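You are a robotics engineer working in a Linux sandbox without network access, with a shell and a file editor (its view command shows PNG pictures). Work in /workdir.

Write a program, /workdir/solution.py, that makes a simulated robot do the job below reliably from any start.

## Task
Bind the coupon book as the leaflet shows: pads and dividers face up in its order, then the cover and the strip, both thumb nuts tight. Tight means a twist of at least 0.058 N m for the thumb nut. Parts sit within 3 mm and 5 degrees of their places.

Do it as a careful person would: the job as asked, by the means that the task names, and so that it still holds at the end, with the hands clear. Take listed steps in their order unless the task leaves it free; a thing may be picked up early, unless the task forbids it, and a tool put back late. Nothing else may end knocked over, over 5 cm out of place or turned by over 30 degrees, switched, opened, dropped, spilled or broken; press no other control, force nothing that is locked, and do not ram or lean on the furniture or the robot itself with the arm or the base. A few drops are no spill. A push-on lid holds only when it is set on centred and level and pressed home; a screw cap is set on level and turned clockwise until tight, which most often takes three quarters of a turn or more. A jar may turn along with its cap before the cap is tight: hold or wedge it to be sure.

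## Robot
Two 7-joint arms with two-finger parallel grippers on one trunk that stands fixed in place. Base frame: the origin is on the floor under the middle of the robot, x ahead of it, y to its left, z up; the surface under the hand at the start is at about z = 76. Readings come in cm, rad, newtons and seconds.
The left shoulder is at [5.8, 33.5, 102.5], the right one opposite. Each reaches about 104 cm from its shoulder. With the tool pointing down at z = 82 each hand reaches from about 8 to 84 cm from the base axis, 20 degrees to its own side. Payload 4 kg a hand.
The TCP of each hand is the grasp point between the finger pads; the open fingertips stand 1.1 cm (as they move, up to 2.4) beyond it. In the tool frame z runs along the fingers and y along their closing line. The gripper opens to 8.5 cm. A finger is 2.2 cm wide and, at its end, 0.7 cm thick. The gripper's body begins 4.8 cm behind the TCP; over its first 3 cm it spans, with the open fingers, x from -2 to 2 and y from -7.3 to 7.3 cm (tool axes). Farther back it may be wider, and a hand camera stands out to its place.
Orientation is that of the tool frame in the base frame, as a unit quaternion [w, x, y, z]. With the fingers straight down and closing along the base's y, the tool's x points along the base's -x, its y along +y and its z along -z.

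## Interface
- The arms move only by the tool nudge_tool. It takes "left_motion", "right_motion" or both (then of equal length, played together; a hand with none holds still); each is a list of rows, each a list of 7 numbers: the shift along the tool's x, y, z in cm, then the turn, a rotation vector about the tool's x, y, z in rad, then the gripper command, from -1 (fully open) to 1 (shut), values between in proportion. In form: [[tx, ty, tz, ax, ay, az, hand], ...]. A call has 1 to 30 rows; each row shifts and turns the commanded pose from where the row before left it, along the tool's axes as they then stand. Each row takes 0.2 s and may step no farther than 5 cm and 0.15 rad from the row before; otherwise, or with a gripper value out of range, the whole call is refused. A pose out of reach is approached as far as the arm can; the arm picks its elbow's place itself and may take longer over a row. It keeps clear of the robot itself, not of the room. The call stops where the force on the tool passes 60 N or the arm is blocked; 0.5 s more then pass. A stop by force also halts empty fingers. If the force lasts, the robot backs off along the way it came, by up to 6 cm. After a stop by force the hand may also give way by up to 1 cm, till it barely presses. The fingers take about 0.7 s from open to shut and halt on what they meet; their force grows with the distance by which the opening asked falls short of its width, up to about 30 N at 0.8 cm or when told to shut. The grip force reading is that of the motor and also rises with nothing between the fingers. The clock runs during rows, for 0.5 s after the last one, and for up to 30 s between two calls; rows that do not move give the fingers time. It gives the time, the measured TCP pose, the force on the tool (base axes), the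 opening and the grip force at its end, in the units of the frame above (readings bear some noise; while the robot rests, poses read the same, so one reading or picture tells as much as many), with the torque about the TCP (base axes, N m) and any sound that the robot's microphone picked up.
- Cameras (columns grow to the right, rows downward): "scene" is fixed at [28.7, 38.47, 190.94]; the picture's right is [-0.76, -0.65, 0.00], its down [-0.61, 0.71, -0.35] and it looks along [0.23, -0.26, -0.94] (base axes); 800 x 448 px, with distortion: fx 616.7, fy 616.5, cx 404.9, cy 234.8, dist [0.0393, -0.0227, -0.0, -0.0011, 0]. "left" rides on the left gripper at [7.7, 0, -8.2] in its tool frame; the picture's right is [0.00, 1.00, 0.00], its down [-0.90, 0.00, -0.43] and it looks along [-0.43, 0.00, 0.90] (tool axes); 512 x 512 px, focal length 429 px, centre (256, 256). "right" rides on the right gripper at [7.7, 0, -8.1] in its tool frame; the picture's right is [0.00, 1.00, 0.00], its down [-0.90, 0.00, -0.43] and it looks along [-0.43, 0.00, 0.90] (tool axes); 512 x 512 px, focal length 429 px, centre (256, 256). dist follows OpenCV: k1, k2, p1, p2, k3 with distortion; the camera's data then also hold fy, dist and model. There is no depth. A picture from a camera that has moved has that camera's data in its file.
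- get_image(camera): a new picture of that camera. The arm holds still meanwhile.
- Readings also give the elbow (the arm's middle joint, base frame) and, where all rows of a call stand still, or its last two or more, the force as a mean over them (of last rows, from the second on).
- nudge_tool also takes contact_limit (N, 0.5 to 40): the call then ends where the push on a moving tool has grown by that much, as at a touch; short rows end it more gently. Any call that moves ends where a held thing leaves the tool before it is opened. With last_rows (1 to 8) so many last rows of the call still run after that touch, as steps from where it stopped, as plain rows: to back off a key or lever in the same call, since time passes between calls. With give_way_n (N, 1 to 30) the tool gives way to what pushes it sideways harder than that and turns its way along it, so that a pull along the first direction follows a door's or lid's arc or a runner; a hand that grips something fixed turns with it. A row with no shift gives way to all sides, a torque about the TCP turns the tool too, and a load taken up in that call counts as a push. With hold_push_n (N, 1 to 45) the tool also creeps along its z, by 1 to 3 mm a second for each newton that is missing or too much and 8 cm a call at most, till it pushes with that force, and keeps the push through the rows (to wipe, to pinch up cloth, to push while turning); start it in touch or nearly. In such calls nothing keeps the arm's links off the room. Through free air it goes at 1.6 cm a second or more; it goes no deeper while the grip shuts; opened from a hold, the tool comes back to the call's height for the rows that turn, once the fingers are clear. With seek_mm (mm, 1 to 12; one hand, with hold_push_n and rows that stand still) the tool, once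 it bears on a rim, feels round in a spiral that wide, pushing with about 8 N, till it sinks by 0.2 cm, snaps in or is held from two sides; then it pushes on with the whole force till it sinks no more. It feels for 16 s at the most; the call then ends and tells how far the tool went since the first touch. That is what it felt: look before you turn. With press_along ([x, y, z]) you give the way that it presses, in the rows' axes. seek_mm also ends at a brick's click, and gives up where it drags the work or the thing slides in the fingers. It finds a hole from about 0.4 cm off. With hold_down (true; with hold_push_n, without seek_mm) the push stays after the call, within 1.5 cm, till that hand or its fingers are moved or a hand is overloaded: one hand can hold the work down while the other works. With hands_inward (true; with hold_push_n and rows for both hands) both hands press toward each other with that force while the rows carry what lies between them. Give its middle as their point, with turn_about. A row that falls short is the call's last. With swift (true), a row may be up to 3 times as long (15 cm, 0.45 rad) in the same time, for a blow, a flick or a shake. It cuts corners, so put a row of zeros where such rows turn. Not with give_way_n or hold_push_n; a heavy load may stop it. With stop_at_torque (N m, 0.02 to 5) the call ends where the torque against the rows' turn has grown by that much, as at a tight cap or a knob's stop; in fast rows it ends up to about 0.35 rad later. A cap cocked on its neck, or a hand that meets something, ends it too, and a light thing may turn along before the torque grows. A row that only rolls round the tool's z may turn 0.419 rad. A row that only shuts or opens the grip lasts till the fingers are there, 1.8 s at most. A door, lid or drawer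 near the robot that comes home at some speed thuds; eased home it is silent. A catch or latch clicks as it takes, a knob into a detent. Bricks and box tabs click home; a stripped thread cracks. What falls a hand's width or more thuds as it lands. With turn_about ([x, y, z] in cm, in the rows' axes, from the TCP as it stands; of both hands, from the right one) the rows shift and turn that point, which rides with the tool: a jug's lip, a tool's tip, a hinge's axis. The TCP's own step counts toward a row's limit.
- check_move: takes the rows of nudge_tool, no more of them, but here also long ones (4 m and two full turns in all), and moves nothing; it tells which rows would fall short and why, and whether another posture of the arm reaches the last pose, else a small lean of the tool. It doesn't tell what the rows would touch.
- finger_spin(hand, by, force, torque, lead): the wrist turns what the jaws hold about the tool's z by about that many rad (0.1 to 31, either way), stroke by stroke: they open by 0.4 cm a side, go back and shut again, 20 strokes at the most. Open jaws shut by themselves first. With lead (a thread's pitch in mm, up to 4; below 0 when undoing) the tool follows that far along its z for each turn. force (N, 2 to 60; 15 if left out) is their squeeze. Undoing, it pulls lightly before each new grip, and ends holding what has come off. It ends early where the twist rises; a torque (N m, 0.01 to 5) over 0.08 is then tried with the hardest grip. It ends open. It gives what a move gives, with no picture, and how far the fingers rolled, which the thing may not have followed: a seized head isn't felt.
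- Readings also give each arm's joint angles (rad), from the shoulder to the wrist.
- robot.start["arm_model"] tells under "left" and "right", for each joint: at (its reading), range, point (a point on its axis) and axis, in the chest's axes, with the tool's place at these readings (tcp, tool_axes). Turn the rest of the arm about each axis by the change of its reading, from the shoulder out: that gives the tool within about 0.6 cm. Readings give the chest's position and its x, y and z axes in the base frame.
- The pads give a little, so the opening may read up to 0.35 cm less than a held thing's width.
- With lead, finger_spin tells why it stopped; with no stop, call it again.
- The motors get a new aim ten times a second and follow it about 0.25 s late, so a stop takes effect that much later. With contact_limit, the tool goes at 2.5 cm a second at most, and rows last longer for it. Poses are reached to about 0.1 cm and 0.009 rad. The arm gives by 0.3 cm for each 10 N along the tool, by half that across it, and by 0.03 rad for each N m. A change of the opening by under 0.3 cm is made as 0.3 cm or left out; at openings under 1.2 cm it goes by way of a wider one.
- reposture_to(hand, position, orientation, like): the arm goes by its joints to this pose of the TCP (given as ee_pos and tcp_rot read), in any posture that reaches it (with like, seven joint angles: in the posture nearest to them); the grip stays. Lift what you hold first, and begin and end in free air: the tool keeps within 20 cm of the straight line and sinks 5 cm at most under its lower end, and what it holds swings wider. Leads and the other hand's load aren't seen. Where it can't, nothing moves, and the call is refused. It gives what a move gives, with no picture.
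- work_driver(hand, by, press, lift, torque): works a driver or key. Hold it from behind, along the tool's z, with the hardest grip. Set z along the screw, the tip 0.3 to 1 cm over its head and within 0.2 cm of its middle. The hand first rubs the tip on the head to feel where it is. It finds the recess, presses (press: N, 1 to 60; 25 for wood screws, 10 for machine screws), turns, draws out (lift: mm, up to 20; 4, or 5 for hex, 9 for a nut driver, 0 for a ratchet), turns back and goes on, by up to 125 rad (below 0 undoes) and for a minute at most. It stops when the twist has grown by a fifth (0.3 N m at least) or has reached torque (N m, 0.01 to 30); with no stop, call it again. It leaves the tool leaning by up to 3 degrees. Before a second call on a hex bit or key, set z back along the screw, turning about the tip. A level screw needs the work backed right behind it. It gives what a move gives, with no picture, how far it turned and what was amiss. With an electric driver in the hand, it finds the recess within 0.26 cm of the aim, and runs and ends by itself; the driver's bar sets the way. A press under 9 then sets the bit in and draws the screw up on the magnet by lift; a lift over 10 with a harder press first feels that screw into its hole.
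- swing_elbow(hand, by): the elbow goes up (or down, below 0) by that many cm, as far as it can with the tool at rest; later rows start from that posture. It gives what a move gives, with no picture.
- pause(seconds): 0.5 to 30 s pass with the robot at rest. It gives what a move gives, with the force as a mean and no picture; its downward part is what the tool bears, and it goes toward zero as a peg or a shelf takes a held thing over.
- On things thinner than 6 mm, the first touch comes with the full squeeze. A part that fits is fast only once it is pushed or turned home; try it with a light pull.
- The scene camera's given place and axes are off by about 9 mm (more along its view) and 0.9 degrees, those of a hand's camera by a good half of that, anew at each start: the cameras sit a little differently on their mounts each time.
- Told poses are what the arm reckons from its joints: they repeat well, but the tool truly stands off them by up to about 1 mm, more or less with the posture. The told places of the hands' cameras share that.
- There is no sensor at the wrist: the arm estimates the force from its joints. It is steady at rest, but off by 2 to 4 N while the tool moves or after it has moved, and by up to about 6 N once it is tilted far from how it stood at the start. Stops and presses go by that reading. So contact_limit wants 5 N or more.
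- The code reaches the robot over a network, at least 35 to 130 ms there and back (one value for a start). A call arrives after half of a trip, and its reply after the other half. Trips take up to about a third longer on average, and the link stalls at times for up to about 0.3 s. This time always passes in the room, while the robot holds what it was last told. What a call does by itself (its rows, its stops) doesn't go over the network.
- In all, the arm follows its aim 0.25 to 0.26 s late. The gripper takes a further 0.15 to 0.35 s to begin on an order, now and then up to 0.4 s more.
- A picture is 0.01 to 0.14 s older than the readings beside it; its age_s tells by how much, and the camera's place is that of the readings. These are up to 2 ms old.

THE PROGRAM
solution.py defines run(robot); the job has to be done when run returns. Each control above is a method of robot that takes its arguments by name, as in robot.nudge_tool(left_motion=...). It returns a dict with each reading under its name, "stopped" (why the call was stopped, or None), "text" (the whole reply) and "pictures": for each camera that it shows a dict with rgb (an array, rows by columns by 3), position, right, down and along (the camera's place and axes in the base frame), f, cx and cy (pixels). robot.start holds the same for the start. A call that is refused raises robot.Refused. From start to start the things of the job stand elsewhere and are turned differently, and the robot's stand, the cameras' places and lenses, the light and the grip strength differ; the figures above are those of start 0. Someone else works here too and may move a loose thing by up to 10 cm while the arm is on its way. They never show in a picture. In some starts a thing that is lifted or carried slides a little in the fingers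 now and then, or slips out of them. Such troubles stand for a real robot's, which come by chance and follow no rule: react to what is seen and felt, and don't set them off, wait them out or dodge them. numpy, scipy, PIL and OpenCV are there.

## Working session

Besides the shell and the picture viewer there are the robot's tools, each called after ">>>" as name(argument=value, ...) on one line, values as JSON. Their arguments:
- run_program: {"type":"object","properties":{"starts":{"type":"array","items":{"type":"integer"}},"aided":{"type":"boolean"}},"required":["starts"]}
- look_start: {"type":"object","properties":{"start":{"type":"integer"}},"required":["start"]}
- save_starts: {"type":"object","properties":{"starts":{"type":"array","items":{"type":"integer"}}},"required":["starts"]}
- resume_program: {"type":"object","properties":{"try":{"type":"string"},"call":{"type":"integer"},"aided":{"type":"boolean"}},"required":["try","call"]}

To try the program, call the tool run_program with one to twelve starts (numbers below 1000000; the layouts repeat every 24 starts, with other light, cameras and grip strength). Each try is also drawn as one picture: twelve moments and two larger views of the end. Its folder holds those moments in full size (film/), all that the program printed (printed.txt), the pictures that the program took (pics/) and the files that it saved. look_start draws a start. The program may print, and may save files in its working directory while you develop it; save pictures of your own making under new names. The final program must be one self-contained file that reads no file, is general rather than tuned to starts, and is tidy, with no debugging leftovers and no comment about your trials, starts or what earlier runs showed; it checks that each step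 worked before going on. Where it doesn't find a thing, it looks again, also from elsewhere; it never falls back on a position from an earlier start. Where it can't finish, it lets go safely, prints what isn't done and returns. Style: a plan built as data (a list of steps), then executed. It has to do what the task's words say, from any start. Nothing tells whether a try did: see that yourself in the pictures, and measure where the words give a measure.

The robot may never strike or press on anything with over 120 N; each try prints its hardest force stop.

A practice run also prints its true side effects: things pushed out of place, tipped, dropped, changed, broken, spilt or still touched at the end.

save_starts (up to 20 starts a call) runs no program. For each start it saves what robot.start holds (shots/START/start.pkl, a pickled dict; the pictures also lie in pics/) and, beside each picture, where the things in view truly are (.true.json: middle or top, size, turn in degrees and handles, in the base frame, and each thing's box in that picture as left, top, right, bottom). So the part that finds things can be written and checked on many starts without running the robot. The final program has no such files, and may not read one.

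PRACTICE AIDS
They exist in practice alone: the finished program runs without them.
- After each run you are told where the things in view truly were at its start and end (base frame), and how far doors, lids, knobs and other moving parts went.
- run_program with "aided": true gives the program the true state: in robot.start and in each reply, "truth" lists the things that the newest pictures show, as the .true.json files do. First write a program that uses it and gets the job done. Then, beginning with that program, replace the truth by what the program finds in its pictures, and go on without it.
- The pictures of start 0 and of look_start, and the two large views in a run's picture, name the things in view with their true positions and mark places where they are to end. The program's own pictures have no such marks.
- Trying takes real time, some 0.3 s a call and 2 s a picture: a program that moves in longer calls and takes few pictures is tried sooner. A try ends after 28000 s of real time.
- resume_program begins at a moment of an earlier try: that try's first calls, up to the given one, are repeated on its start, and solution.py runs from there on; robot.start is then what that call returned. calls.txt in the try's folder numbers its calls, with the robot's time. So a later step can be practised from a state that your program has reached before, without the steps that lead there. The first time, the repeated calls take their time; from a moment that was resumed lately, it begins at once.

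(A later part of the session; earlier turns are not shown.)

```bash
cd /workdir; ls; wc -l src/*; cat mk.sh; cat src/a_base.py src/b_rig.py
```

```text
__pycache__
crop.py
data
dv.py
kin.py
lib0.py
mk.sh
mkres.py
mm.py
mont.py
pics
pv.py
runs
sel.py
shots
solution.py
src
start0
t1.py
t2.py
t3.py
tmp
tr.py
vis0.py
  181 src/a_base.py
  178 src/b_rig.py
  411 src/c_vision.py
  185 src/d_desk.py
  230 src/e_scout.py
  183 src/f_plan.py
  221 src/g_bind.py
   41 src/y_run.py
   93 src/z_dev.py
 1723 total
#!/bin/sh
# mk.sh [extra]: final build without argument, dev build with one
cd /workdir
if [ -z "$1" ]; then cat src/[a-y]_*.py > solution.py; else cat src/[a-y]_*.py src/z_dev.py "$@" > solution.py; fi
python -m py_compile solution.py && wc -l solution.py
"""Binds the coupon book: threads pads, dividers, cover and strip on the posts and tightens both thumb nuts.

Lengths are in cm, poses are 4x4 matrices in the base frame. A flat part's origin is the middle of its
underside; x runs along it, y toward its holes and z out of its face. The board's x runs to the reader's
right and its y toward the leaflet.
"""
from dataclasses import dataclass, replace
from functools import lru_cache
from itertools import islice, product

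import cv2
import numpy as np
from scipy.optimize import linear_sum_assignment
from scipy.spatial.transform import Rotation


# ---------------------------------------------------------------- the job

@dataclass(frozen=True)
class Part:
    name: str
    length: float
    width: float
    thick: float
    colour: tuple
    hole_y: float = 1.8
    tab: float = 0.0
    spine: tuple = None
    daisy: tuple = None


def pad(shade, colour):
    return Part(shade + " pad", 12.0, 5.4, 0.6, colour, daisy=CREAM)


def divider(shade, colour):
    return Part(shade + " divider", 12.0, 5.4, 0.15, colour, tab=1.2)


# Colours are red, green and blue against the grey board, scaled so that the greatest is 1.
PURPLE, CREAM, BRASS = (0.83, 0.64, 1.0), (1.0, 0.93, 0.86), (1.0, 0.74, 0.28)
BACK = Part("back cover", 12.4, 5.6, 0.3, PURPLE)
COVER = Part("front cover", 12.4, 5.6, 0.25, (1.0, 0.88, 0.83), spine=PURPLE)
PANEL, PANEL_Y = Part("floral panel", 11.8, 3.8, COVER.thick, COVER.colour), -0.7
STRIP = Part("binding strip", 10.8, 1.5, 0.3, BRASS, hole_y=0.0)
LAYERS = [
    pad("blue", (0.41, 0.71, 1.0)), divider("teal", (0.46, 1.0, 0.91)),
    pad("green", (0.63, 1.0, 0.46)), divider("brown", (1.0, 0.77, 0.52)),
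    pad("yellow", (1.0, 0.9, 0.35)), divider("red", (1.0, 0.35, 0.34)),
    pad("orange", (1.0, 0.56, 0.19)), divider("white", (1.0, 0.97, 0.93)),
    pad("pink", (1.0, 0.6, 0.67)), COVER, STRIP,
]
PARTS = [BACK] + LAYERS
CARDS = PARTS[:-1]

HOLE_X, HOLE_RADIUS = 4.0, 0.3
POST_RADIUS, POST_HEIGHT = 0.225, 5.4
NUT_RADIUS, NUT_HEIGHT, NUT_SHOULDER, NUT_TOP_RADIUS = 0.8, 1.2, 0.9, 0.6
NUT_PITCH, TIGHT_TWIST = 0.08, 0.058
BOARD_LENGTH, BOARD_WIDTH, BOARD_TOP = 86.0, 26.0, 76.6
RAIL_HEIGHT, RAIL_WIDTH, RAIL_GAUGE = 0.8, 0.7, 5.2

HANDS = ("left", "right")
SIDES = {-1: "left", 1: "right"}
FULL_OPENING = 8.52
UPPER_ARM, FOREARM, WRIST_LENGTH = 42.1, 31.4, 30.95
ARM_SPAN = (26.0, 72.8)


class Trouble(Exception):
    """A step did not work out."""


# ---------------------------------------------------------------- geometry

UP = np.array([0.0, 0.0, 1.0])
FLIP = np.diag([1.0, -1.0, -1.0, 1.0])


def pose(rotation, position):
    matrix = np.eye(4)
    matrix[:3, :3], matrix[:3, 3] = rotation, position
    return matrix


def shift(x=0.0, y=0.0, z=0.0):
    return pose(np.eye(3), (x, y, z))


def turn(axis, degrees):
    i, j = {"x": (1, 2), "y": (2, 0), "z": (0, 1)}[axis]
    matrix, angle = np.eye(4), np.radians(degrees)
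    matrix[i, i] = matrix[j, j] = np.cos(angle)
    matrix[j, i], matrix[i, j] = np.sin(angle), -np.sin(angle)
    return matrix


def twist(six):
    """The pose made of a shift and a rotation vector."""
    return pose(cv2.Rodrigues(np.array(six[3:6], float))[0], six[:3])


def invert(matrix):
    return pose(matrix[:3, :3].T, -matrix[:3, :3].T @ matrix[:3, 3])


def apply(matrix, points):
    return np.asarray(points, float) @ matrix[:3, :3].T + matrix[:3, 3]


def rotation_vector(matrix):
    return Rotation.from_matrix(matrix[:3, :3]).as_rotvec()


def gap(a, b):
    """Distance and angle in degrees between two poses."""
    between = invert(a) @ b
    return np.linalg.norm(between[:3, 3]), np.degrees(np.linalg.norm(rotation_vector(between)))


def bearing(vector):
    return np.degrees(np.arctan2(vector[1], vector[0]))


def heading(matrix):
    return bearing(matrix[:, 0])


def slope(matrix):
    """Degrees between a pose's z and the vertical."""
    return np.degrees(np.arccos(np.clip(matrix[2, 2], -1, 1)))


def level(matrix):
    return shift(*matrix[:3, 3]) @ turn("z", heading(matrix))


def wrap(degrees):
    return (degrees + 180) % 360 - 180


def unit(vector):
    return vector / np.linalg.norm(vector, axis=-1, keepdims=True)


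def grid(*axes):
    return np.array(list(product(*axes)), float)


def part_points(part):
    """Points that span a flat part, in its own frame."""
    along = np.linspace(-part.length / 2, part.length / 2 + part.tab, 13)
    return grid(along, np.linspace(-part.width / 2, part.width / 2, 6), (0, part.thick))


def fingertip(opening):
    """How far the fingertips stand beyond the TCP."""
    return np.sqrt(5.715 ** 2 - (opening / 2 - 0.49) ** 2) - 3.254


def finger_sections(opening):
    """Sections of a finger from its tip to its knuckle: z, half thickness in x, inner y and outer y."""
    tip, half = fingertip(opening), opening / 2
    return np.array([(tip, 1.1, half, half + 0.7), (tip - 2.0, 1.1, half, half + 0.75),
                     (tip - 3.75, 1.4, half, half + 1.7), (tip - 5.1, 1.9, half, half + 3.1),
                     (-7.5, 2.0, 0.0, 6.3 + opening / 12)])


@lru_cache
def hand_points(opening):
    """Points that span the fingers, the gripper's body, its camera and the wrist, in the tool frame."""
    sections, points = finger_sections(opening), []
    tip = sections[0, 0]
    for z in (tip, tip - 0.5, tip - 1.1, tip - 2, tip - 3, tip - 3.75, tip - 5.1, -5.5, -7.5):
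        thick, inner, outer = (np.interp(-z, -sections[:, 0], sections[:, k]) for k in (1, 2, 3))
        points.append(grid((-thick, 0, thick), (-outer, -inner, inner, outer), (z,)))
    around = np.radians(np.arange(0, 360, 30))
    for z, radius in ((-9, 3.9), (-13, 3.9), (-17, 4.6), (-24, 4.6), (-31, 4.8)):
        points.append(np.c_[radius * np.cos(around), radius * np.sin(around), np.full(12, z)])
    points.append(grid((5.6, 10.0), (-2.3, 0, 2.3), (-7.6, -11)))
    return np.vstack(points)


# ---------------------------------------------------------------- the arms

def split_lean(tool):
    """A tool's orientation as a lean away from straight down (a rotation vector) and a yaw in degrees."""
    axis = np.cross(-UP, tool[:3, 2])
    lean = axis / max(np.linalg.norm(axis), 1e-9) * np.arccos(np.clip(-tool[2, 2], -1, 1))
    return lean, heading(twist(np.r_[0, 0, 0, -lean]) @ tool)


def between(start, goal, yaw_change, stride, swing):
    """Poses from start to goal, at most stride cm and swing degrees apart."""
    (lean0, yaw0), (lean1, yaw1) = split_lean(start), split_lean(goal)
    if yaw_change is None:
        yaw_change = wrap(yaw1 - yaw0)
    angle = abs(yaw_change) + np.degrees(np.linalg.norm(lean1 - lean0))
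    travel = goal[:3, 3] - start[:3, 3]
    count = int(max(1, np.ceil(np.linalg.norm(travel) / stride), np.ceil(angle / swing)))
    return [twist(np.r_[start[:3, 3] + t * travel, lean0 + t * (lean1 - lean0)])
            @ turn("z", yaw0 + t * yaw_change) @ FLIP for t in np.arange(1, count + 1) / count]


class Arm:
    """One arm: its readings, the pose it was last told, and its moves."""

    def __init__(self, rig, name):
        self.rig, self.name = rig, name
        start = rig.robot.start
        chest = pose(np.transpose(start["chest axes"]), start["chest position"])
        self.shoulder = apply(chest, start["arm_model"][name]["point"][1])
        self.sense = np.sign(start["arm_model"][name]["axis"][0][2])
        self.aim, self.settled = self.tool, 1
        self.opening = self.read("width")
        self.mount = invert(self.tool) @ camera_pose(start["pictures"][name])
        self.mount_error = np.eye(4)
        self.calibrated = False
        self.load = np.zeros((0, 3))

    def read(self, what):
        return self.rig.reading[f"{self.name}_{what}"]

    @property
    def tool(self):
        return pose(Rotation.from_quat(np.roll(self.read("tcp_rot"), -1)).as_matrix(), self.read("ee_pos"))

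    def wrist_offset(self, tool):
        return tool[:3, 3] - WRIST_LENGTH * tool[:3, 2] - self.shoulder

    def reach_to_spare(self, tool):
        distance = np.linalg.norm(self.wrist_offset(tool))
        return min(distance - ARM_SPAN[0], ARM_SPAN[1] - distance)

    def winding(self, tool):
        """Degrees between the camera's side of the hand and the way from the shoulder to the wrist."""
        return wrap(split_lean(tool)[1] - bearing(self.wrist_offset(tool)))

    def forearm(self, tool):
        """The forearm's direction, with the elbow up."""
        offset = self.wrist_offset(tool)
        span = np.linalg.norm(offset)
        droop = np.arccos(np.clip((span ** 2 + FOREARM ** 2 - UPPER_ARM ** 2) / (2 * span * FOREARM), -1, 1))
        return twist(np.r_[0, 0, 0, droop * unit(np.cross(UP, offset))])[:3, :3] @ unit(offset)

    def wrist_bend(self, tool):
        return np.degrees(np.arccos(np.clip(self.forearm(tool) @ tool[:3, 2], -1, 1)))

    def skeleton(self, tool):
        """Points along the arm from the shoulder to the gripper's flange."""
        wrist = self.shoulder + self.wrist_offset(tool)
        joints = [self.shoulder, wrist - FOREARM * self.forearm(tool), wrist, apply(tool, (0, 0, -15))]
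        return np.vstack([np.linspace(a, b, 9) for a, b in zip(joints, joints[1:])])

    def reaches(self, tool, spare=0.0, bend=35):
        return self.reach_to_spare(tool) >= spare and abs(self.winding(tool)) < 135 and bend < self.wrist_bend(tool) < 110

    def within_reach(self, tool):
        """The pose, drawn toward the shoulder or pushed from it as far as the arm's span asks."""
        offset = self.wrist_offset(tool)
        span = np.clip(np.linalg.norm(offset), *ARM_SPAN)
        outward = np.sqrt(max(span ** 2 - offset[2] ** 2, 100))
        return shift(*unit(offset[:2]) * outward - offset[:2]) @ tool

    def yaw_change(self, goal):
        """The turn to the goal that keeps the wrist's last joint off its stops."""
        now = self.winding(self.aim)
        now += 360 * round((self.sense * np.degrees(self.read("joint angles")[6]) - now) / 360)
        change = wrap(split_lean(goal)[1] - split_lean(self.aim)[1])
        return change + 360 * round((self.winding(goal) - now - change) / 360)

    def rows(self, poses, opening):
        """The rows that lead through the poses, rounded as the robot takes them, and where they end."""
        at, rows = self.aim, []
        for goal in poses:
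            step = invert(at) @ goal
            six = np.r_[np.round(step[:3, 3], 2), np.round(rotation_vector(step), 3)]
            rows.append([*six.tolist(), float(np.clip(1 - 2 * opening / FULL_OPENING, -1, 1))])
            at = at @ twist(six)
        return rows, at

    def can_follow(self, poses):
        sparse = poses[::-1][::-(-len(poses) // 30)][::-1]
        try:
            reply = self.rig.robot.check_move(**{self.name + "_motion": self.rows(sparse, self.opening)[0]})
        except self.rig.robot.Refused:
            return False
        return not any("short" in key for key in reply)

    def follow(self, poses, opening=None, **options):
        """Moves through the poses; tells whether the hand got to the last one."""
        self.opening = self.opening if opening is None else opening
        for first in range(0, len(poses), 30):
            rows, self.aim = self.rows(poses[first:first + 30], self.opening)
            self.rig.call("nudge_tool", **{self.name + "_motion": rows}, **options)
            distance, angle = gap(self.aim, self.tool)
            if self.rig.reading["stopped"] or distance > 0.6 or angle > 3:
                self.resume_here()
                return False
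        self.settled += 1
        self.aim = self.aim @ twist(self.lag() / min(self.settled, 8))
        return True

    def lag(self):
        error = invert(self.aim) @ self.tool
        return np.r_[error[:3, 3], rotation_vector(error)]

    def resume_here(self):
        self.aim, self.settled = self.tool, 1

    def line(self, goal, stride=2.0, opening=None, **options):
        return self.follow(between(self.aim, goal, None, stride, 6), opening, **options)

    def grip(self, opening):
        self.opening = opening
        rows = self.rows([self.aim], opening)[0]
        self.rig.call("nudge_tool", **{self.name + "_motion": rows})

    def holds(self, width):
        return abs(self.read("width") - width + 0.1) < 0.35 and self.read("grip_force") > 6

    def reposture(self, goal):
        swivel, roll = self.sense * np.radians([bearing(self.wrist_offset(goal)), self.winding(goal)])
        like = [swivel, 0.5, 0, 1.4, 0, 1.2, roll]
        orientation = np.roll(Rotation.from_matrix(goal[:3, :3]).as_quat(), 1)
        done = self.rig.call("reposture_to", hand=self.name, position=goal[:3, 3].tolist(),
                             orientation=orientation.tolist(), like=[float(angle) for angle in like])
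        self.resume_here()
        distance, angle = gap(self.tool, goal)
        return done and distance < 1 and angle < 4

    def resting_pose(self):
        outward = np.sign(self.shoulder[1])
        return shift(*self.shoulder + (20, 20 * outward, 7)) @ turn("z", 45 + 45 * outward) @ FLIP

    def is_resting(self):
        return np.linalg.norm(self.read("ee_pos") - self.resting_pose()[:3, 3]) < 3

    def look(self):
        picture = self.rig.robot.get_image(camera=self.name)["pictures"][self.name]
        return View(picture, self)


class Rig:
    def __init__(self, robot):
        self.robot, self.reading = robot, robot.start
        self.arms = [Arm(self, name) for name in HANDS]

    def other(self, arm):
        return self.arms[arm is self.arms[0]]

    def call(self, control, **arguments):
        """Makes a call that moves; after a refusal the readings are taken afresh."""
        try:
            self.reading = getattr(self.robot, control)(**arguments)
            return True
        except self.robot.Refused:
            self.reading = self.robot.pause(seconds=0.5)
            return False
```

```bash
cd /workdir; cat src/c_vision.py src/d_desk.py
```

```text
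# ---------------------------------------------------------------- pictures

def camera_pose(picture):
    axes = np.transpose([picture["right"], picture["down"], picture["along"]])
    return pose(Rotation.from_matrix(axes).as_matrix(), picture["position"])


def sample(image, pixels):
    """The image's values at these places, of any shape that ends in (column, row)."""
    flat = np.asarray(pixels, "f4").reshape(-1, 2)
    padded = np.vstack([flat, np.zeros((-len(flat) % 512, 2), "f4")]).reshape(-1, 512, 2)
    values = cv2.remap(image, padded, None, cv2.INTER_LINEAR, borderMode=cv2.BORDER_REPLICATE)
    return values.reshape(-1, *image.shape[2:])[:len(flat)].reshape(*np.shape(pixels)[:-1], *image.shape[2:])


class View:
    """A picture with its camera's place and a mask of what the hand leaves in sight."""

    def __init__(self, picture, arm=None):
        self.arm = arm
        self.image = cv2.GaussianBlur(picture["rgb"].astype("f4"), (0, 0), 0.7)
        self.told = camera_pose(picture)
        self.focal = np.array([picture["f"], picture.get("fy", picture["f"])])
        self.centre = np.array([picture["cx"], picture["cy"]]) - 0.5
        self.bend = np.asarray(picture.get("dist", np.zeros(5)), float)
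        self.clear = np.zeros(self.image.shape[:2], "u1")
        self.clear[3:-3, 3:-3] = 1
        self.grey = np.ones(3)
        if arm:
            self.tool = pose(self.told[:3, :3] @ arm.mount[:3, :3].T, arm.read("ee_pos"))
            for solid in finger_solids(arm.read("width")):
                self.hide(apply(self.tool, solid), 4 if arm.calibrated else 16)

    @property
    def camera(self):
        return self.tool @ self.arm.mount @ self.arm.mount_error if self.arm else self.told

    def project(self, points, camera=None):
        local = apply(invert(self.camera if camera is None else camera), points)
        flat = np.clip(local[..., :2] / np.maximum(local[..., 2:], 0.5), -3, 3)
        if self.bend.any():
            square = np.minimum((flat ** 2).sum(-1, keepdims=True), 1)
            flat = flat * (1 + self.bend[0] * square + self.bend[1] * square ** 2)
        return flat * self.focal + self.centre

    def hide(self, points, margin):
        """Masks what a convex solid covers."""
        hull = cv2.convexHull(np.round(self.project(points)).astype("i4"))
        cv2.fillConvexPoly(self.clear, hull, 0)
        cv2.polylines(self.clear, [hull], True, 0, 2 * margin)

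    def sees(self, pixels):
        size = np.array(self.clear.shape[::-1]) - 1
        index = np.clip(np.round(pixels), 0, size).astype(int)
        return self.clear[index[..., 1], index[..., 0]] > 0

    def colours(self, points):
        """The colours of those of the points that are in sight."""
        pixels = self.project(points)
        return sample(self.image, pixels)[self.sees(pixels)]

    def balance(self, board):
        """Takes the board's colour in this picture as grey."""
        colours = self.colours(apply(board, grid(map_axis(BOARD_LENGTH, 1), map_axis(BOARD_WIDTH, 1), (0,)))) + 1
        greys = colours[(colours.min(1) > 0.7 * colours.max(1)) & (colours.max(1) < 245)]
        if len(greys) > 20:
            self.grey = np.median(greys / greys.mean(1, keepdims=True), 0)

    def tint(self, points):
        """The points' colour, whatever the light, leaving out glare if it can; None if they are out of sight."""
        colours = self.colours(points) + 1
        if len(colours) < len(points) / 3:
            return None
        dull = colours[colours.max(1) < 245]
        colour = np.median(dull if len(dull) > len(colours) / 6 else colours, 0) / self.grey
        return colour / colour.max()

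    def from_above(self, frame, length, width, step):
        """The picture laid on the frame's xy plane, centred on its origin, and where that is valid."""
        xs, ys = np.meshgrid(map_axis(length, step), map_axis(width, step))
        pixels = self.project(apply(frame, np.dstack([xs, ys, 0 * xs])))
        blur = step * self.focal[0] / abs(self.camera[2, 3] - frame[2, 3]) / 3
        return sample(cv2.GaussianBlur(self.image, (0, 0), max(blur, 0.1)), pixels), self.sees(pixels)


def map_axis(size, step):
    return np.arange(-round(size / 2 / step), round(size / 2 / step) + 1) * step


def finger_solids(opening):
    sections = finger_sections(opening)
    return [np.vstack([grid((-thick, thick), (side * inner, side * outer), (z,))
                       for z, thick, inner, outer in sections[k:k + 2]])
            for side in (-1, 1) for k in range(len(sections) - 1)]


# ---------------------------------------------------------------- fitting edges
# A shape is a function of the eye's place in the thing's frame. It returns one row for each point on an
# edge seen from there: the point, the edge's direction and a weight.

def segment(a, b, count):
    a, b = np.array(a, float), np.array(b, float)
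    along = (np.arange(count)[:, None] + 1) / (count + 1)
    return np.c_[a + along * (b - a), np.tile(unit(b - a), (count, 1)), np.ones(count)]


def arc(centre, radius, middle, half, count, weight=1.0):
    angles = middle + half * (2 * (np.arange(count) + 0.5) / count - 1)
    cos, sin = np.cos(angles), np.sin(angles)
    return np.c_[centre + radius * np.c_[cos, sin, 0 * cos], -sin, cos, 0 * cos, np.full(count, weight)]


def rim(part, eye, near=True, far=True):
    """The silhouette of a flat part: lower edges on the sides that face the eye, upper ones on the others."""
    corners = np.array([(-1, -1), (1, -1), (1, 1), (-1, 1)]) * (part.length / 2, part.width / 2)
    edges = [np.zeros((0, 7))]
    for a, b in zip(corners, np.roll(corners, -1, 0)):
        facing = (eye[:2] - a) @ (b[1] - a[1], a[0] - b[0]) > 0
        if near if facing else far:
            z = 0 if facing == (eye[2] > 0) else part.thick
            edges.append(segment((*a, z), (*b, z), int(8 + 2 * np.linalg.norm(b - a))))
    return np.vstack(edges)


def holes(part, eye):
    z = part.thick * (eye[2] > 0)
    return np.vstack([arc(np.array([x, part.hole_y, z]), HOLE_RADIUS, 0, np.pi, 12, 0.6) for x in (-HOLE_X, HOLE_X)])


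def flanks(foot, radius, height, eye, count):
    """The two sides of an upright cylinder."""
    sides = [foot + side * radius * unit(np.cross(UP, eye - foot)) for side in (-1, 1)]
    return np.vstack([segment(side, side + height * UP, count) for side in sides])


def moved(edges, x=0.0, y=0.0, z=0.0, weight=1.0):
    return (edges + (x, y, z, 0, 0, 0, 0)) * (1, 1, 1, 1, 1, 1, weight)


def outline(part, eye, near=True):
    """A flat part's clearest edges: its rim, but for the dark cover those of its light panel."""
    if part is not COVER:
        return rim(part, eye, near)
    return moved(rim(replace(PANEL, thick=0), eye), 0, PANEL_Y, PANEL.thick)


def part_shape(part):
    if part is BACK:
        return book_shape([])
    return lambda eye: np.vstack([outline(part, eye), holes(part, eye)])


def stack_height(layers):
    return BACK.thick + sum(part.thick for part in layers)


def book_shape(layers, bare=SIDES):
    """The back cover, what lies on it, and those of its posts that are bare."""
    def shape(eye):
        top = stack_height(layers)
        edges = [rim(BACK, eye, far=not layers)]
        edges += [flanks(np.array([side * HOLE_X, BACK.hole_y, top + 0.1]), POST_RADIUS, POST_HEIGHT - top - 0.3, eye, 12)
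                  for side in bare]
        for index in range(len(layers))[-2 if STRIP in layers else -1:]:
            part = layers[index]
            origin = np.array([0, BACK.hole_y - part.hole_y, stack_height(layers[:index])])
            lines = outline(part, eye - origin, near=part is STRIP)
            under_strip = (lines[:, 1] > BACK.hole_y - STRIP.width / 2) & (STRIP in layers) & (part is not STRIP)
            edges.append(moved(lines[~under_strip], *origin, weight=0.4))
        return np.vstack(edges)
    return shape


def nut_shape(eye):
    front = np.arctan2(eye[1], eye[0])
    return np.vstack([arc(np.zeros(3), NUT_RADIUS, front, np.pi / 2, 14),
                      flanks(np.zeros(3), NUT_RADIUS, NUT_SHOULDER, eye, 3),
                      arc(NUT_SHOULDER * UP, NUT_RADIUS, front + np.pi, np.pi / 2, 14, 0.5),
                      arc(NUT_HEIGHT * UP, NUT_TOP_RADIUS, 0, np.pi, 20)])


def nearest_edges(view, pixels, normals, reach):
    """How far along each normal the most telling edge lies, and its contrast; mere shading counts for less."""
    offsets = np.arange(-np.ceil(reach) - 1, np.ceil(reach) + 1.1, 0.5)
    line = pixels[:, None] + offsets[:, None] * normals[:, None]
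    sideways = (normals[:, ::-1] * (1, -1))[:, None]
    profile = sum(sample(view.image, line + k * sideways) for k in (-1, 0, 1)) / 3 + 6
    change, shade = profile[:, 3:] - profile[:, :-3], unit(profile[:, 3:] + profile[:, :-3])
    strength = np.sqrt(np.maximum((change ** 2).sum(2) - 0.88 * (change * shade).sum(2) ** 2, 0))
    strength /= profile.mean((1, 2))[:, None]
    offsets = offsets[:-3] + 0.75
    before, here, after = strength[:, :-2], strength[:, 1:-1], strength[:, 2:]
    merit = np.sqrt(here) * (here >= before) * (here > after) * np.exp(-0.7 * (offsets[1:-1] / reach) ** 2)
    rows, best = np.arange(len(pixels)), merit.argmax(1)
    a, b, c = before[rows, best], here[rows, best], after[rows, best]
    fine = np.clip(0.25 * (a - c) / np.minimum(a - 2 * b + c, -1e-6), -0.25, 0.25)
    return offsets[1:-1][best] + fine, b * (merit[rows, best] > 0)


class Match:
    """A shape's points in one view, each paired with the edge found near it."""

    def __init__(self, view, shape, placed, reach):
        self.view = view
        eye = apply(invert(placed), view.camera[:3, 3])
        edges = shape(eye)
        pixels = view.project(apply(placed, edges[:, :3]))
        along = view.project(apply(placed, edges[:, :3] + 0.01 * edges[:, 3:6])) - pixels
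        normals = unit(along + 1e-9)[:, ::-1] * (1, -1)
        seen = view.sees(pixels) & (np.linalg.norm(along, axis=1) > 0.002 * view.focal[0] / np.linalg.norm(eye))
        self.points, self.normals, self.weights = edges[seen, :3], normals[seen], edges[seen, 6]
        self.in_sight = self.weights.sum() / edges[:, 6].sum()
        self.reach = max(2.5, reach * view.focal[0] / np.linalg.norm(eye))
        self.offsets, contrast = np.zeros(0), np.zeros(0)
        if seen.any():
            self.offsets, contrast = nearest_edges(view, pixels[seen], self.normals, self.reach)
        self.targets = pixels[seen] + self.offsets[:, None] * self.normals
        self.trust = np.clip((contrast - 0.015) / 0.04, 0, 1)

    def misses(self, placed, camera=None):
        pixels = self.view.project(apply(placed, self.points), camera)
        return ((pixels - self.targets) * self.normals).sum(1) * self.weights * self.trust / max(0.5, self.reach / 6)


@dataclass
class Fit:
    pose: np.ndarray
    support: float
    in_sight: float

    def good(self, support=0.6, in_sight=0.5):
        return self.support >= support and self.in_sight >= in_sight


FLAT = (2, 2, 0.5, 1e-4, 1e-4, 0.3)
ON_BOARD = (2, 2, 0.01, 1e-4, 1e-4, 0.3)
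SETTLED = (2, 2, 0.03, 0.003, 0.003, 0.3)
FREE = (2, 2, 2, 0.2, 0.2, 0.3)
UPRIGHT = (2, 2, 0.02, 1e-4, 1e-4, 1e-4)
MOUNT_LEEWAY = (0.6, 0.6, 0.6, 0.015, 0.015, 0.015)
WIDE, NARROW = (0.9, 0.6, 0.35, 0.2, 0.1, 0.06), (0.3, 0.15, 0.08, 0.05)


def judge(shape, placed, views):
    """How much of the shape is in sight, and how much of that lies on edges."""
    matches = [Match(view, shape, placed, 0) for view in views]
    agreed = sum((m.weights * m.trust * (np.abs(m.offsets) < 1.3)).sum() for m in matches)
    return Fit(placed, agreed / max(sum(m.weights.sum() for m in matches), 1e-6), max(m.in_sight for m in matches))


def fit(shape, start, views, leeway, reaches=WIDE):
    """Moves the shape from its start onto the edges in the views."""
    placed, change = start, np.zeros(6)
    for reach in reaches:
        matches = [Match(view, shape, placed, reach) for view in views]
        if sum(len(m.points) for m in matches) < 8:
            break
        change = gauss_newton(lambda x: np.concatenate([m.misses(start @ twist(x)) for m in matches]), change, leeway)
        placed = start @ twist(change)
    return judge(shape, placed, views)


def gauss_newton(misses, x, leeway):
    """Robust least squares; leeway tells how far from zero each unknown is likely to lie."""
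    prior = 1 / np.square(leeway)
    for _ in range(4):
        now = misses(x)
        jacobian = np.transpose([(misses(x + 1e-5 * axis) - now) / 1e-5 for axis in np.eye(len(x))])
        weighted = jacobian.T / (1 + now ** 2)
        x = x - np.linalg.solve(weighted @ jacobian + np.diag(prior), weighted @ now + prior * x)
    return x


# ---------------------------------------------------------------- finding things

def slid(image, dx, dy):
    """The image as read dx columns and dy rows further on."""
    return cv2.warpAffine(image, np.float32([[1, 0, -dx], [0, 1, -dy]]), image.shape[1::-1])


def find_rectangles(view, frame, length, width, part, yaws, step=0.2, least=0.45):
    """Level poses, best first, at which edges in the frame's plane form the part's outline."""
    image, valid = view.from_above(frame, length, width, step)
    if not valid.any():
        return []
    logs = np.log(image + 12)
    features = (logs - 0.5 * logs.mean(2, keepdims=True)).astype("f4")
    valid = cv2.erode(valid.astype("u1"), np.ones((3, 3)))[..., None]
    rows, columns = np.nonzero(valid[..., 0])
    slopes = [cv2.Sobel(features, -1, *order, scale=0.25) * valid for order in ((1, 0), (0, 1))]
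    middle = (np.array(valid.shape[1::-1]) - 1) / 2
    found = []
    for yaw in yaws if len(rows) else ():
        spin = turn("z", yaw)[:2, :2]
        spread = (np.c_[columns, rows][::7] - middle) @ spin
        low = spread.min(0) - 2
        to_map, size = np.c_[spin, spin @ low + middle], tuple((spread.max(0) + 3 - low).astype(int).tolist())
        dx, dy = (cv2.warpAffine(spin[0, k] * slopes[0] + spin[1, k] * slopes[1], to_map, size,
                                 flags=cv2.INTER_LINEAR | cv2.WARP_INVERSE_MAP) for k in (0, 1))
        dx, dy = (np.linalg.norm(cv2.blur(d, box), axis=2) for d, box in ((dx, (1, 5)), (dy, (5, 1))))
        ends = cv2.blur(cv2.dilate(np.clip((dx - dy) / 0.12, 0, 1), np.ones((1, 3))), (1, int(part.width / step) - 1))
        sides = cv2.blur(cv2.dilate(np.clip((dy - dx) / 0.12, 0, 1), np.ones((3, 1))), (int(part.length / step) - 1, 1))
        score = np.prod([slid(ends, k * part.length / 2 / step, 0) + 0.1 for k in (-1, 1)]
                        + [slid(sides, 0, k * part.width / 2 / step) + 0.1 for k in (-1, 1)], 0) ** 0.25 - 0.1
        score = cv2.GaussianBlur(score, (0, 0), 0.6)
        for row, column in zip(*np.nonzero((score > least) & (score == cv2.dilate(score, np.ones((7, 7)))))):
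            found.append((score[row, column], (to_map @ (column, row, 1) - middle) * step, yaw))
    kept = []
    for score, place, yaw in sorted(found, key=lambda f: -f[0]):
        if all(np.linalg.norm(place - other) > 0.9 or abs(wrap(2 * (yaw - turned))) > 30 for other, turned in kept):
            kept.append((place, yaw))
    return [frame @ shift(*place, -part.thick) @ turn("z", yaw) for place, yaw in kept]


def likely_places(part, view, frame, radius, yaws, step):
    """Level poses within radius (along x and y) of the frame's origin at which the part's outline shows."""
    face, offset = (PANEL, PANEL_Y) if part is COVER else (part, 0)
    size = part.length + 2 * radius[0], part.width + 2 * radius[1]
    found = find_rectangles(view, frame @ shift(z=part.thick), *size, face, yaws, step, 0.3)
    return [[placed @ turn("z", spin) @ shift(0, -offset) for spin in (0, 180)] for placed in found]


def hole_contrast(part, placed, views):
    """How much the places of the holes differ from the face around them; the lesser of the two."""
    contrasts = []
    for x in (-HOLE_X, HOLE_X):
        centre, each = np.array([x, part.hole_y, part.thick]), []
        for view in views:
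            inner, outer = (view.colours(apply(placed, arc(centre, radius, 0, np.pi, 12)[:, :3])) for radius in (0.17, 0.5))
            if len(inner) == len(outer) == 12:
                each.append(np.median(np.linalg.norm(np.log(inner + 12) - np.log(np.median(outer, 0) + 12), axis=1)))
        contrasts += [np.max(each)] if each else []
    return min(contrasts, default=0.0)


def holes_to_the_back(part, placed, views):
    return max((placed, placed @ turn("z", 180)), key=lambda option: hole_contrast(part, option, views))


def discord(part, placed, views):
    """How far the colours at this pose are from the part's."""
    half, face = part.length / 2, part.thick
    patches = [(grid(np.linspace(-3, 3, 9), part.hole_y + np.array([-0.3, 0.3]), (face,)), part.spine or part.colour)]
    if part is not STRIP:
        patches += [(grid(np.linspace(-2.5, half - 1, 10), np.linspace(-2, 0.7, 5), (face,)), part.colour),
                    (arc(np.array([-4.35, -0.62, face]), 0.55, 0, np.pi, 12)[:, :3], part.daisy or part.colour)]
    tints = [(view.tint(apply(placed, points)), colour) for view in views for points, colour in patches]
    squares = [((tint - colour) ** 2).sum() for tint, colour in tints if tint is not None]
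    return np.sqrt(np.mean(squares)) if squares else 1.0


def find_brass_spots(view, frame, length, width):
    """Places on the frame's plane, best first, that show a brass spot of a nut's size."""
    step = 0.15
    image, valid = view.from_above(frame @ shift(z=NUT_SHOULDER), length, width, step)
    logs = np.log(image / view.grey + 12)
    brass = (np.clip(logs[..., :2].mean(2) - logs[..., 2], 0, 0.6) * valid).astype("f4")
    spots = cv2.morphologyEx(brass, cv2.MORPH_TOPHAT, np.ones((17, 17)))
    spots = cv2.GaussianBlur(spots, (0, 0), 0.45 / step) - cv2.GaussianBlur(spots, (0, 0), 1.0 / step)
    rows, columns = np.nonzero((spots > 0.025) & (spots == cv2.dilate(spots, np.ones((9, 9)))))
    order = np.argsort(-spots[rows, columns])
    return [frame @ shift(map_axis(length, step)[columns[k]], map_axis(width, step)[rows[k]]) for k in order]


def holed_cards(view, frame, length, width):
    """The cards with two holes, of about a pad's size, that lie near the frame's plane."""
    part, shape = LAYERS[0], part_shape(LAYERS[0])
    fits = [fit(shape, holes_to_the_back(part, rough, [view]), [view], FLAT, NARROW)
            for rough in find_rectangles(view, frame, length, width, part, range(0, 180, 4), 0.25)[:14]]
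    return [f.pose for f in fits if f.good(0.92) and hole_contrast(part, f.pose, [view]) > 0.25]


def find_board(views, about, reach, step):
    """The board, a light rectangle on a dark top, within reach of the pose about; and how much of its rim shows."""
    size = BOARD_LENGTH + 2 * reach[0] + 4, BOARD_WIDTH + 2 * reach[1] + 4
    rises = 0
    for view in views:
        image, valid = view.from_above(about, *size, step)
        light = np.log(image.min(2) + 12)
        usable = cv2.erode(valid.astype("u1"), np.ones((5, 5)))
        dx, dy = (cv2.GaussianBlur(cv2.Sobel(light, -1, *order, scale=0.25), (5, 5), 0) * usable
                  for order in ((1, 0), (0, 1)))
        rises = np.maximum(rises, np.clip(np.array([dx, -dx, dy, -dy]) / 0.5, 0, 1))
    ends = [slid(cv2.blur(rises[k], (1, int(BOARD_WIDTH / step))), side * BOARD_LENGTH / 2 / step, 0)
            for k, side in ((0, -1), (1, 1))]
    sides = [slid(cv2.blur(rises[k], (int(BOARD_LENGTH / step), 1)), 0, side * BOARD_WIDTH / 2 / step)
             for k, side in ((2, -1), (3, 1))]
    xs, ys = np.meshgrid(map_axis(size[0], step), map_axis(size[1], step))
    score = sum(ends + sides) / 4 * (np.abs(xs) <= reach[0]) * (np.abs(ys) <= reach[1])
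    peak = np.unravel_index(score.argmax(), score.shape)
    return about @ shift(xs[peak], ys[peak]), score[peak]


def board_around(cards, views):
    """The board on which these cards lie, or None where they say too little."""
    if len(cards) < 2:
        return None
    headings = np.array([heading(card) for card in cards])
    apart = wrap(2 * (headings[:, None] - headings)) / 2
    chief = (np.abs(apart) < 5).sum(0).argmax()
    agreed = np.abs(apart[:, chief]) < 5
    middle = np.mean([card[:2, 3] for card in cards], 0, where=agreed[:, None])
    about = shift(*middle, BOARD_TOP) @ turn("z", headings[chief] + np.median(apart[agreed, chief]))
    if about[:2, 1] @ middle < 0:
        about = about @ turn("z", 180)
    places = apply(invert(about), [card[:3, 3] for card in cards])[agreed, :2]
    about = about @ shift(*(places.max(0) + places.min(0)) / 2)
    board, rim_seen = find_board(views, about, (BOARD_LENGTH / 2, BOARD_WIDTH / 2) - np.ptp(places, axis=0) / 2, 0.4)
    return board if agreed.sum() >= 2 and rim_seen > 0.3 else None


# ---------------------------------------------------------------- the desk

def box(frame, low, high):
    low, high = np.array(low, float), np.array(high, float)
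    return frame @ shift(*(low + high) / 2), (high - low) / 2


def part_box(part, placed, height=None):
    return box(placed, (-part.length / 2, -part.width / 2, 0),
               (part.length / 2 + part.tab, part.width / 2, height or part.thick))


def nut_box(placed):
    return box(placed, (-NUT_RADIUS, -NUT_RADIUS, 0), (NUT_RADIUS, NUT_RADIUS, NUT_HEIGHT))


def distances(points, boxes):
    """Each point's distance from the nearest box; below zero inside one."""
    frames, halves = (np.array(column) for column in zip(*boxes))
    beyond = np.abs(frames[:, :3, :3].transpose(0, 2, 1) @ (points.T - frames[:, :3, 3:])) - halves[..., None]
    return (np.sqrt((np.maximum(beyond, 0) ** 2).sum(1)) + np.minimum(beyond.max(1), 0)).min(0)


class Desk:
    """Where the things are, as last seen."""

    def __init__(self):
        self.board = None
        self.places = {}
        self.rails = []
        self.nuts = []
        self.stacked = []
        self.nuts_on = {}
        self.astray = set()

    @property
    def book(self):
        return self.places[BACK]

    def seat(self, part):
        """Where the next layer is to lie."""
        return self.book @ shift(0, BACK.hole_y - part.hole_y, stack_height(self.stacked))

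    def shape(self, part):
        if part is BACK:
            return book_shape(self.stacked, [side for side in SIDES if side not in self.nuts_on])
        return part_shape(part)

    def is_seated(self, part):
        error = invert(self.seat(part)) @ self.places[part]
        return np.abs(error[:3, 3]).max() < 0.3 and slope(error) < 3 and abs(heading(error)) < 3

    def owner(self, point, margin=0.0):
        """The part that lies under this point, if any."""
        for part, placed in self.places.items():
            x, y, _ = apply(invert(placed), point)
            if abs(x - part.tab / 2) < (part.length + part.tab) / 2 + margin and abs(y) < part.width / 2 + margin:
                return part
        return None

    def post(self, side, height):
        """The frame on a post's axis at this height over the board."""
        return self.book @ shift(side * HOLE_X, BACK.hole_y, height)

    def backdrop(self):
        """The room behind the board that the leaflet, leaning back, the round basket and the gift box take up."""
        edge = self.board @ shift(0, BOARD_WIDTH / 2)
        return [box(edge @ shift(0, 0.4) @ turn("x", -24.5), (-70, 0, -1), (70, 12, 29.5)),
                box(edge, (-70, 1.7, 0), (-32, 30, 8.4)), box(edge, (-32, 2.7, 0), (-27, 30, 8.4)),
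                box(edge, (28, 2.3, 0), (70, 30, 11.9))]

    def book_boxes(self):
        """Boxes around the stack, the posts with the gap between them, and the nuts on them."""
        tab, reach = max([0] + [part.tab for part in self.stacked]), HOLE_X + POST_RADIUS
        return [part_box(replace(BACK, tab=tab), self.book, stack_height(self.stacked)),
                box(self.post(0, 0), (-reach, -POST_RADIUS, 0), (reach, POST_RADIUS, POST_HEIGHT)),
                *[nut_box(self.post(side, height)) for side, height in self.nuts_on.items()]]

    def obstacles(self, but=None):
        """Boxes around all that stands on the desk, but for one part or nut."""
        rail = np.array([RAIL_WIDTH, BOARD_WIDTH, 0]) / 2
        return (self.backdrop() + (self.book_boxes() if BACK in self.places else [])
                + [box(frame, -rail, rail + RAIL_HEIGHT * UP) for frame in self.rails]
                + [part_box(part, placed) for part, placed in self.places.items() if part is not BACK and part is not but]
                + [nut_box(nut) for nut in self.nuts if nut is not but])


# ---------------------------------------------------------------- moving about

def clearance(tools, points, boxes):
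    """For each pose of the tool, the room between its points and the boxes or the board."""
    spots = [apply(tool, points) for tool in tools]
    return np.array([min(distances(spot, boxes).min(), spot[:, 2].min() - BOARD_TOP) for spot in spots])


class Pilot:
    """Takes the hands through free air."""

    def __init__(self, rig, desk):
        self.rig, self.desk = rig, desk

    def route(self, arm, goal, lift, stride):
        """A way to the goal that rises by lift first and comes down at the end."""
        start, change = arm.aim, arm.yaw_change(goal)
        if not lift:
            return [arm.within_reach(tool) for tool in between(start, goal, change, stride, 7)[:-1]] + [goal]
        height = min(max(start[2, 3], goal[2, 3]), min(start[2, 3], goal[2, 3]) + 8) + lift
        rises = [max(height - end[2, 3], 0) for end in (start, goal)]
        away = -0.2 * self.desk.board[:3, 1] if self.desk.board is not None else 0
        top, over = (shift(*rise * (UP + away)) @ end for rise, end in zip(rises, (start, goal)))
        tools = (between(start, top, None, stride, 7) + [top] + between(top, over, change, stride, 7) + [over]
                 + between(over, goal, None, stride, 7))
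        return [arm.within_reach(tool) for tool in tools[:-1]] + [goal]

    def is_clear(self, arm, tools, opening):
        if self.desk.board is None:
            return True
        points = np.vstack([hand_points(opening), hand_points(arm.read("width")), arm.load])
        tools = [arm.aim] + tools
        room = clearance(tools, points, self.desk.obstacles())
        travelled = np.cumsum([0] + [gap(a, b)[0] for a, b in zip(tools, tools[1:])])
        needed = np.minimum(room[0] + 0.15 * travelled, room[-1] + 0.15 * (travelled[-1] - travelled))
        return (room >= np.minimum(needed - 0.25, 1.2)).all()

    def travel(self, arm, goal, opening):
        """Follows the lowest clear route that the arm can; tells whether there was one."""
        for lift in (0, 3, 7, 13):
            tools = self.route(arm, goal, lift, 3.0 if len(arm.load) else 4.0)
            if self.is_clear(arm, self.route(arm, goal, lift, 1.5), opening) and arm.can_follow(tools):
                if arm.follow(tools, opening):
                    return True
                if self.rig.reading["stopped"]:
                    raise Trouble(f"the {arm.name} hand was stopped on its way: {self.rig.reading['stopped']}")
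        return False

    def go(self, arm, goal, opening=None, alone=True):
        """Brings the hand to the goal, the other one out of its way first; tells whether it got there."""
        opening = arm.opening if opening is None else opening
        if alone:
            self.rest(self.rig.other(arm))
        if self.travel(arm, goal, opening):
            return True
        return not len(arm.load) and self.unwind(arm) and self.travel(arm, goal, opening)

    def unwind(self, arm):
        """Takes the arm back from the desk and into its plainest posture."""
        home = arm.resting_pose()
        if not self.travel(arm, home, arm.opening):
            for share in (1, 0.7, 0.4):
                if self.travel(arm, shift(*share * (home[:3, 3] - arm.aim[:3, 3])) @ arm.aim, arm.opening):
                    break
            else:
                return False
        return arm.reposture(home)

    def rest(self, arm):
        if not (arm.is_resting() or self.travel(arm, arm.resting_pose(), arm.opening) or self.unwind(arm)):
            raise Trouble(f"the {arm.name} hand can't get out of the way")

    def viewpoints(self, arm, target, distance, yaw, tilt):
        """Poses from which the camera looks at the target, the nearest to the wished yaw and tilt first."""
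        to_shoulder = unit(np.cross(UP, arm.shoulder - target))
        options = sorted(product((0, 7, 14, 21, 28, 36, 44, -8, -16, -24), (0, -25, 25, -50, 50, -90, 90, 180)),
                         key=lambda option: abs(option[0]) + 0.5 * abs(option[1]))
        for lean, spin in options:
            tool = twist(np.r_[target, np.radians(lean) * to_shoulder]) @ turn("z", yaw + spin) @ FLIP @ turn("y", tilt)
            tool = tool @ shift(*-apply(arm.mount, (0, 0, distance)))
            if arm.reaches(tool, 1.5) and (self.desk.board is None or clearance(
                    [tool], hand_points(FULL_OPENING), self.desk.obstacles())[0] > 2):
                yield tool

    def look(self, arm):
        view = arm.look()
        if self.desk.board is not None:
            view.balance(self.desk.board)
        return view

    def look_at(self, arm, target, distance, yaw, tilt=0, alone=True):
        """A view of the target from the side yaw; a tilt of 25 degrees brings the camera straight above it."""
        for tool, _ in zip(self.viewpoints(arm, np.asarray(target, float), distance, yaw, tilt), range(3)):
            if self.go(arm, tool, FULL_OPENING, alone):
                return self.look(arm)
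        raise Trouble(f"the {arm.name} hand can't get a view of the place")
```

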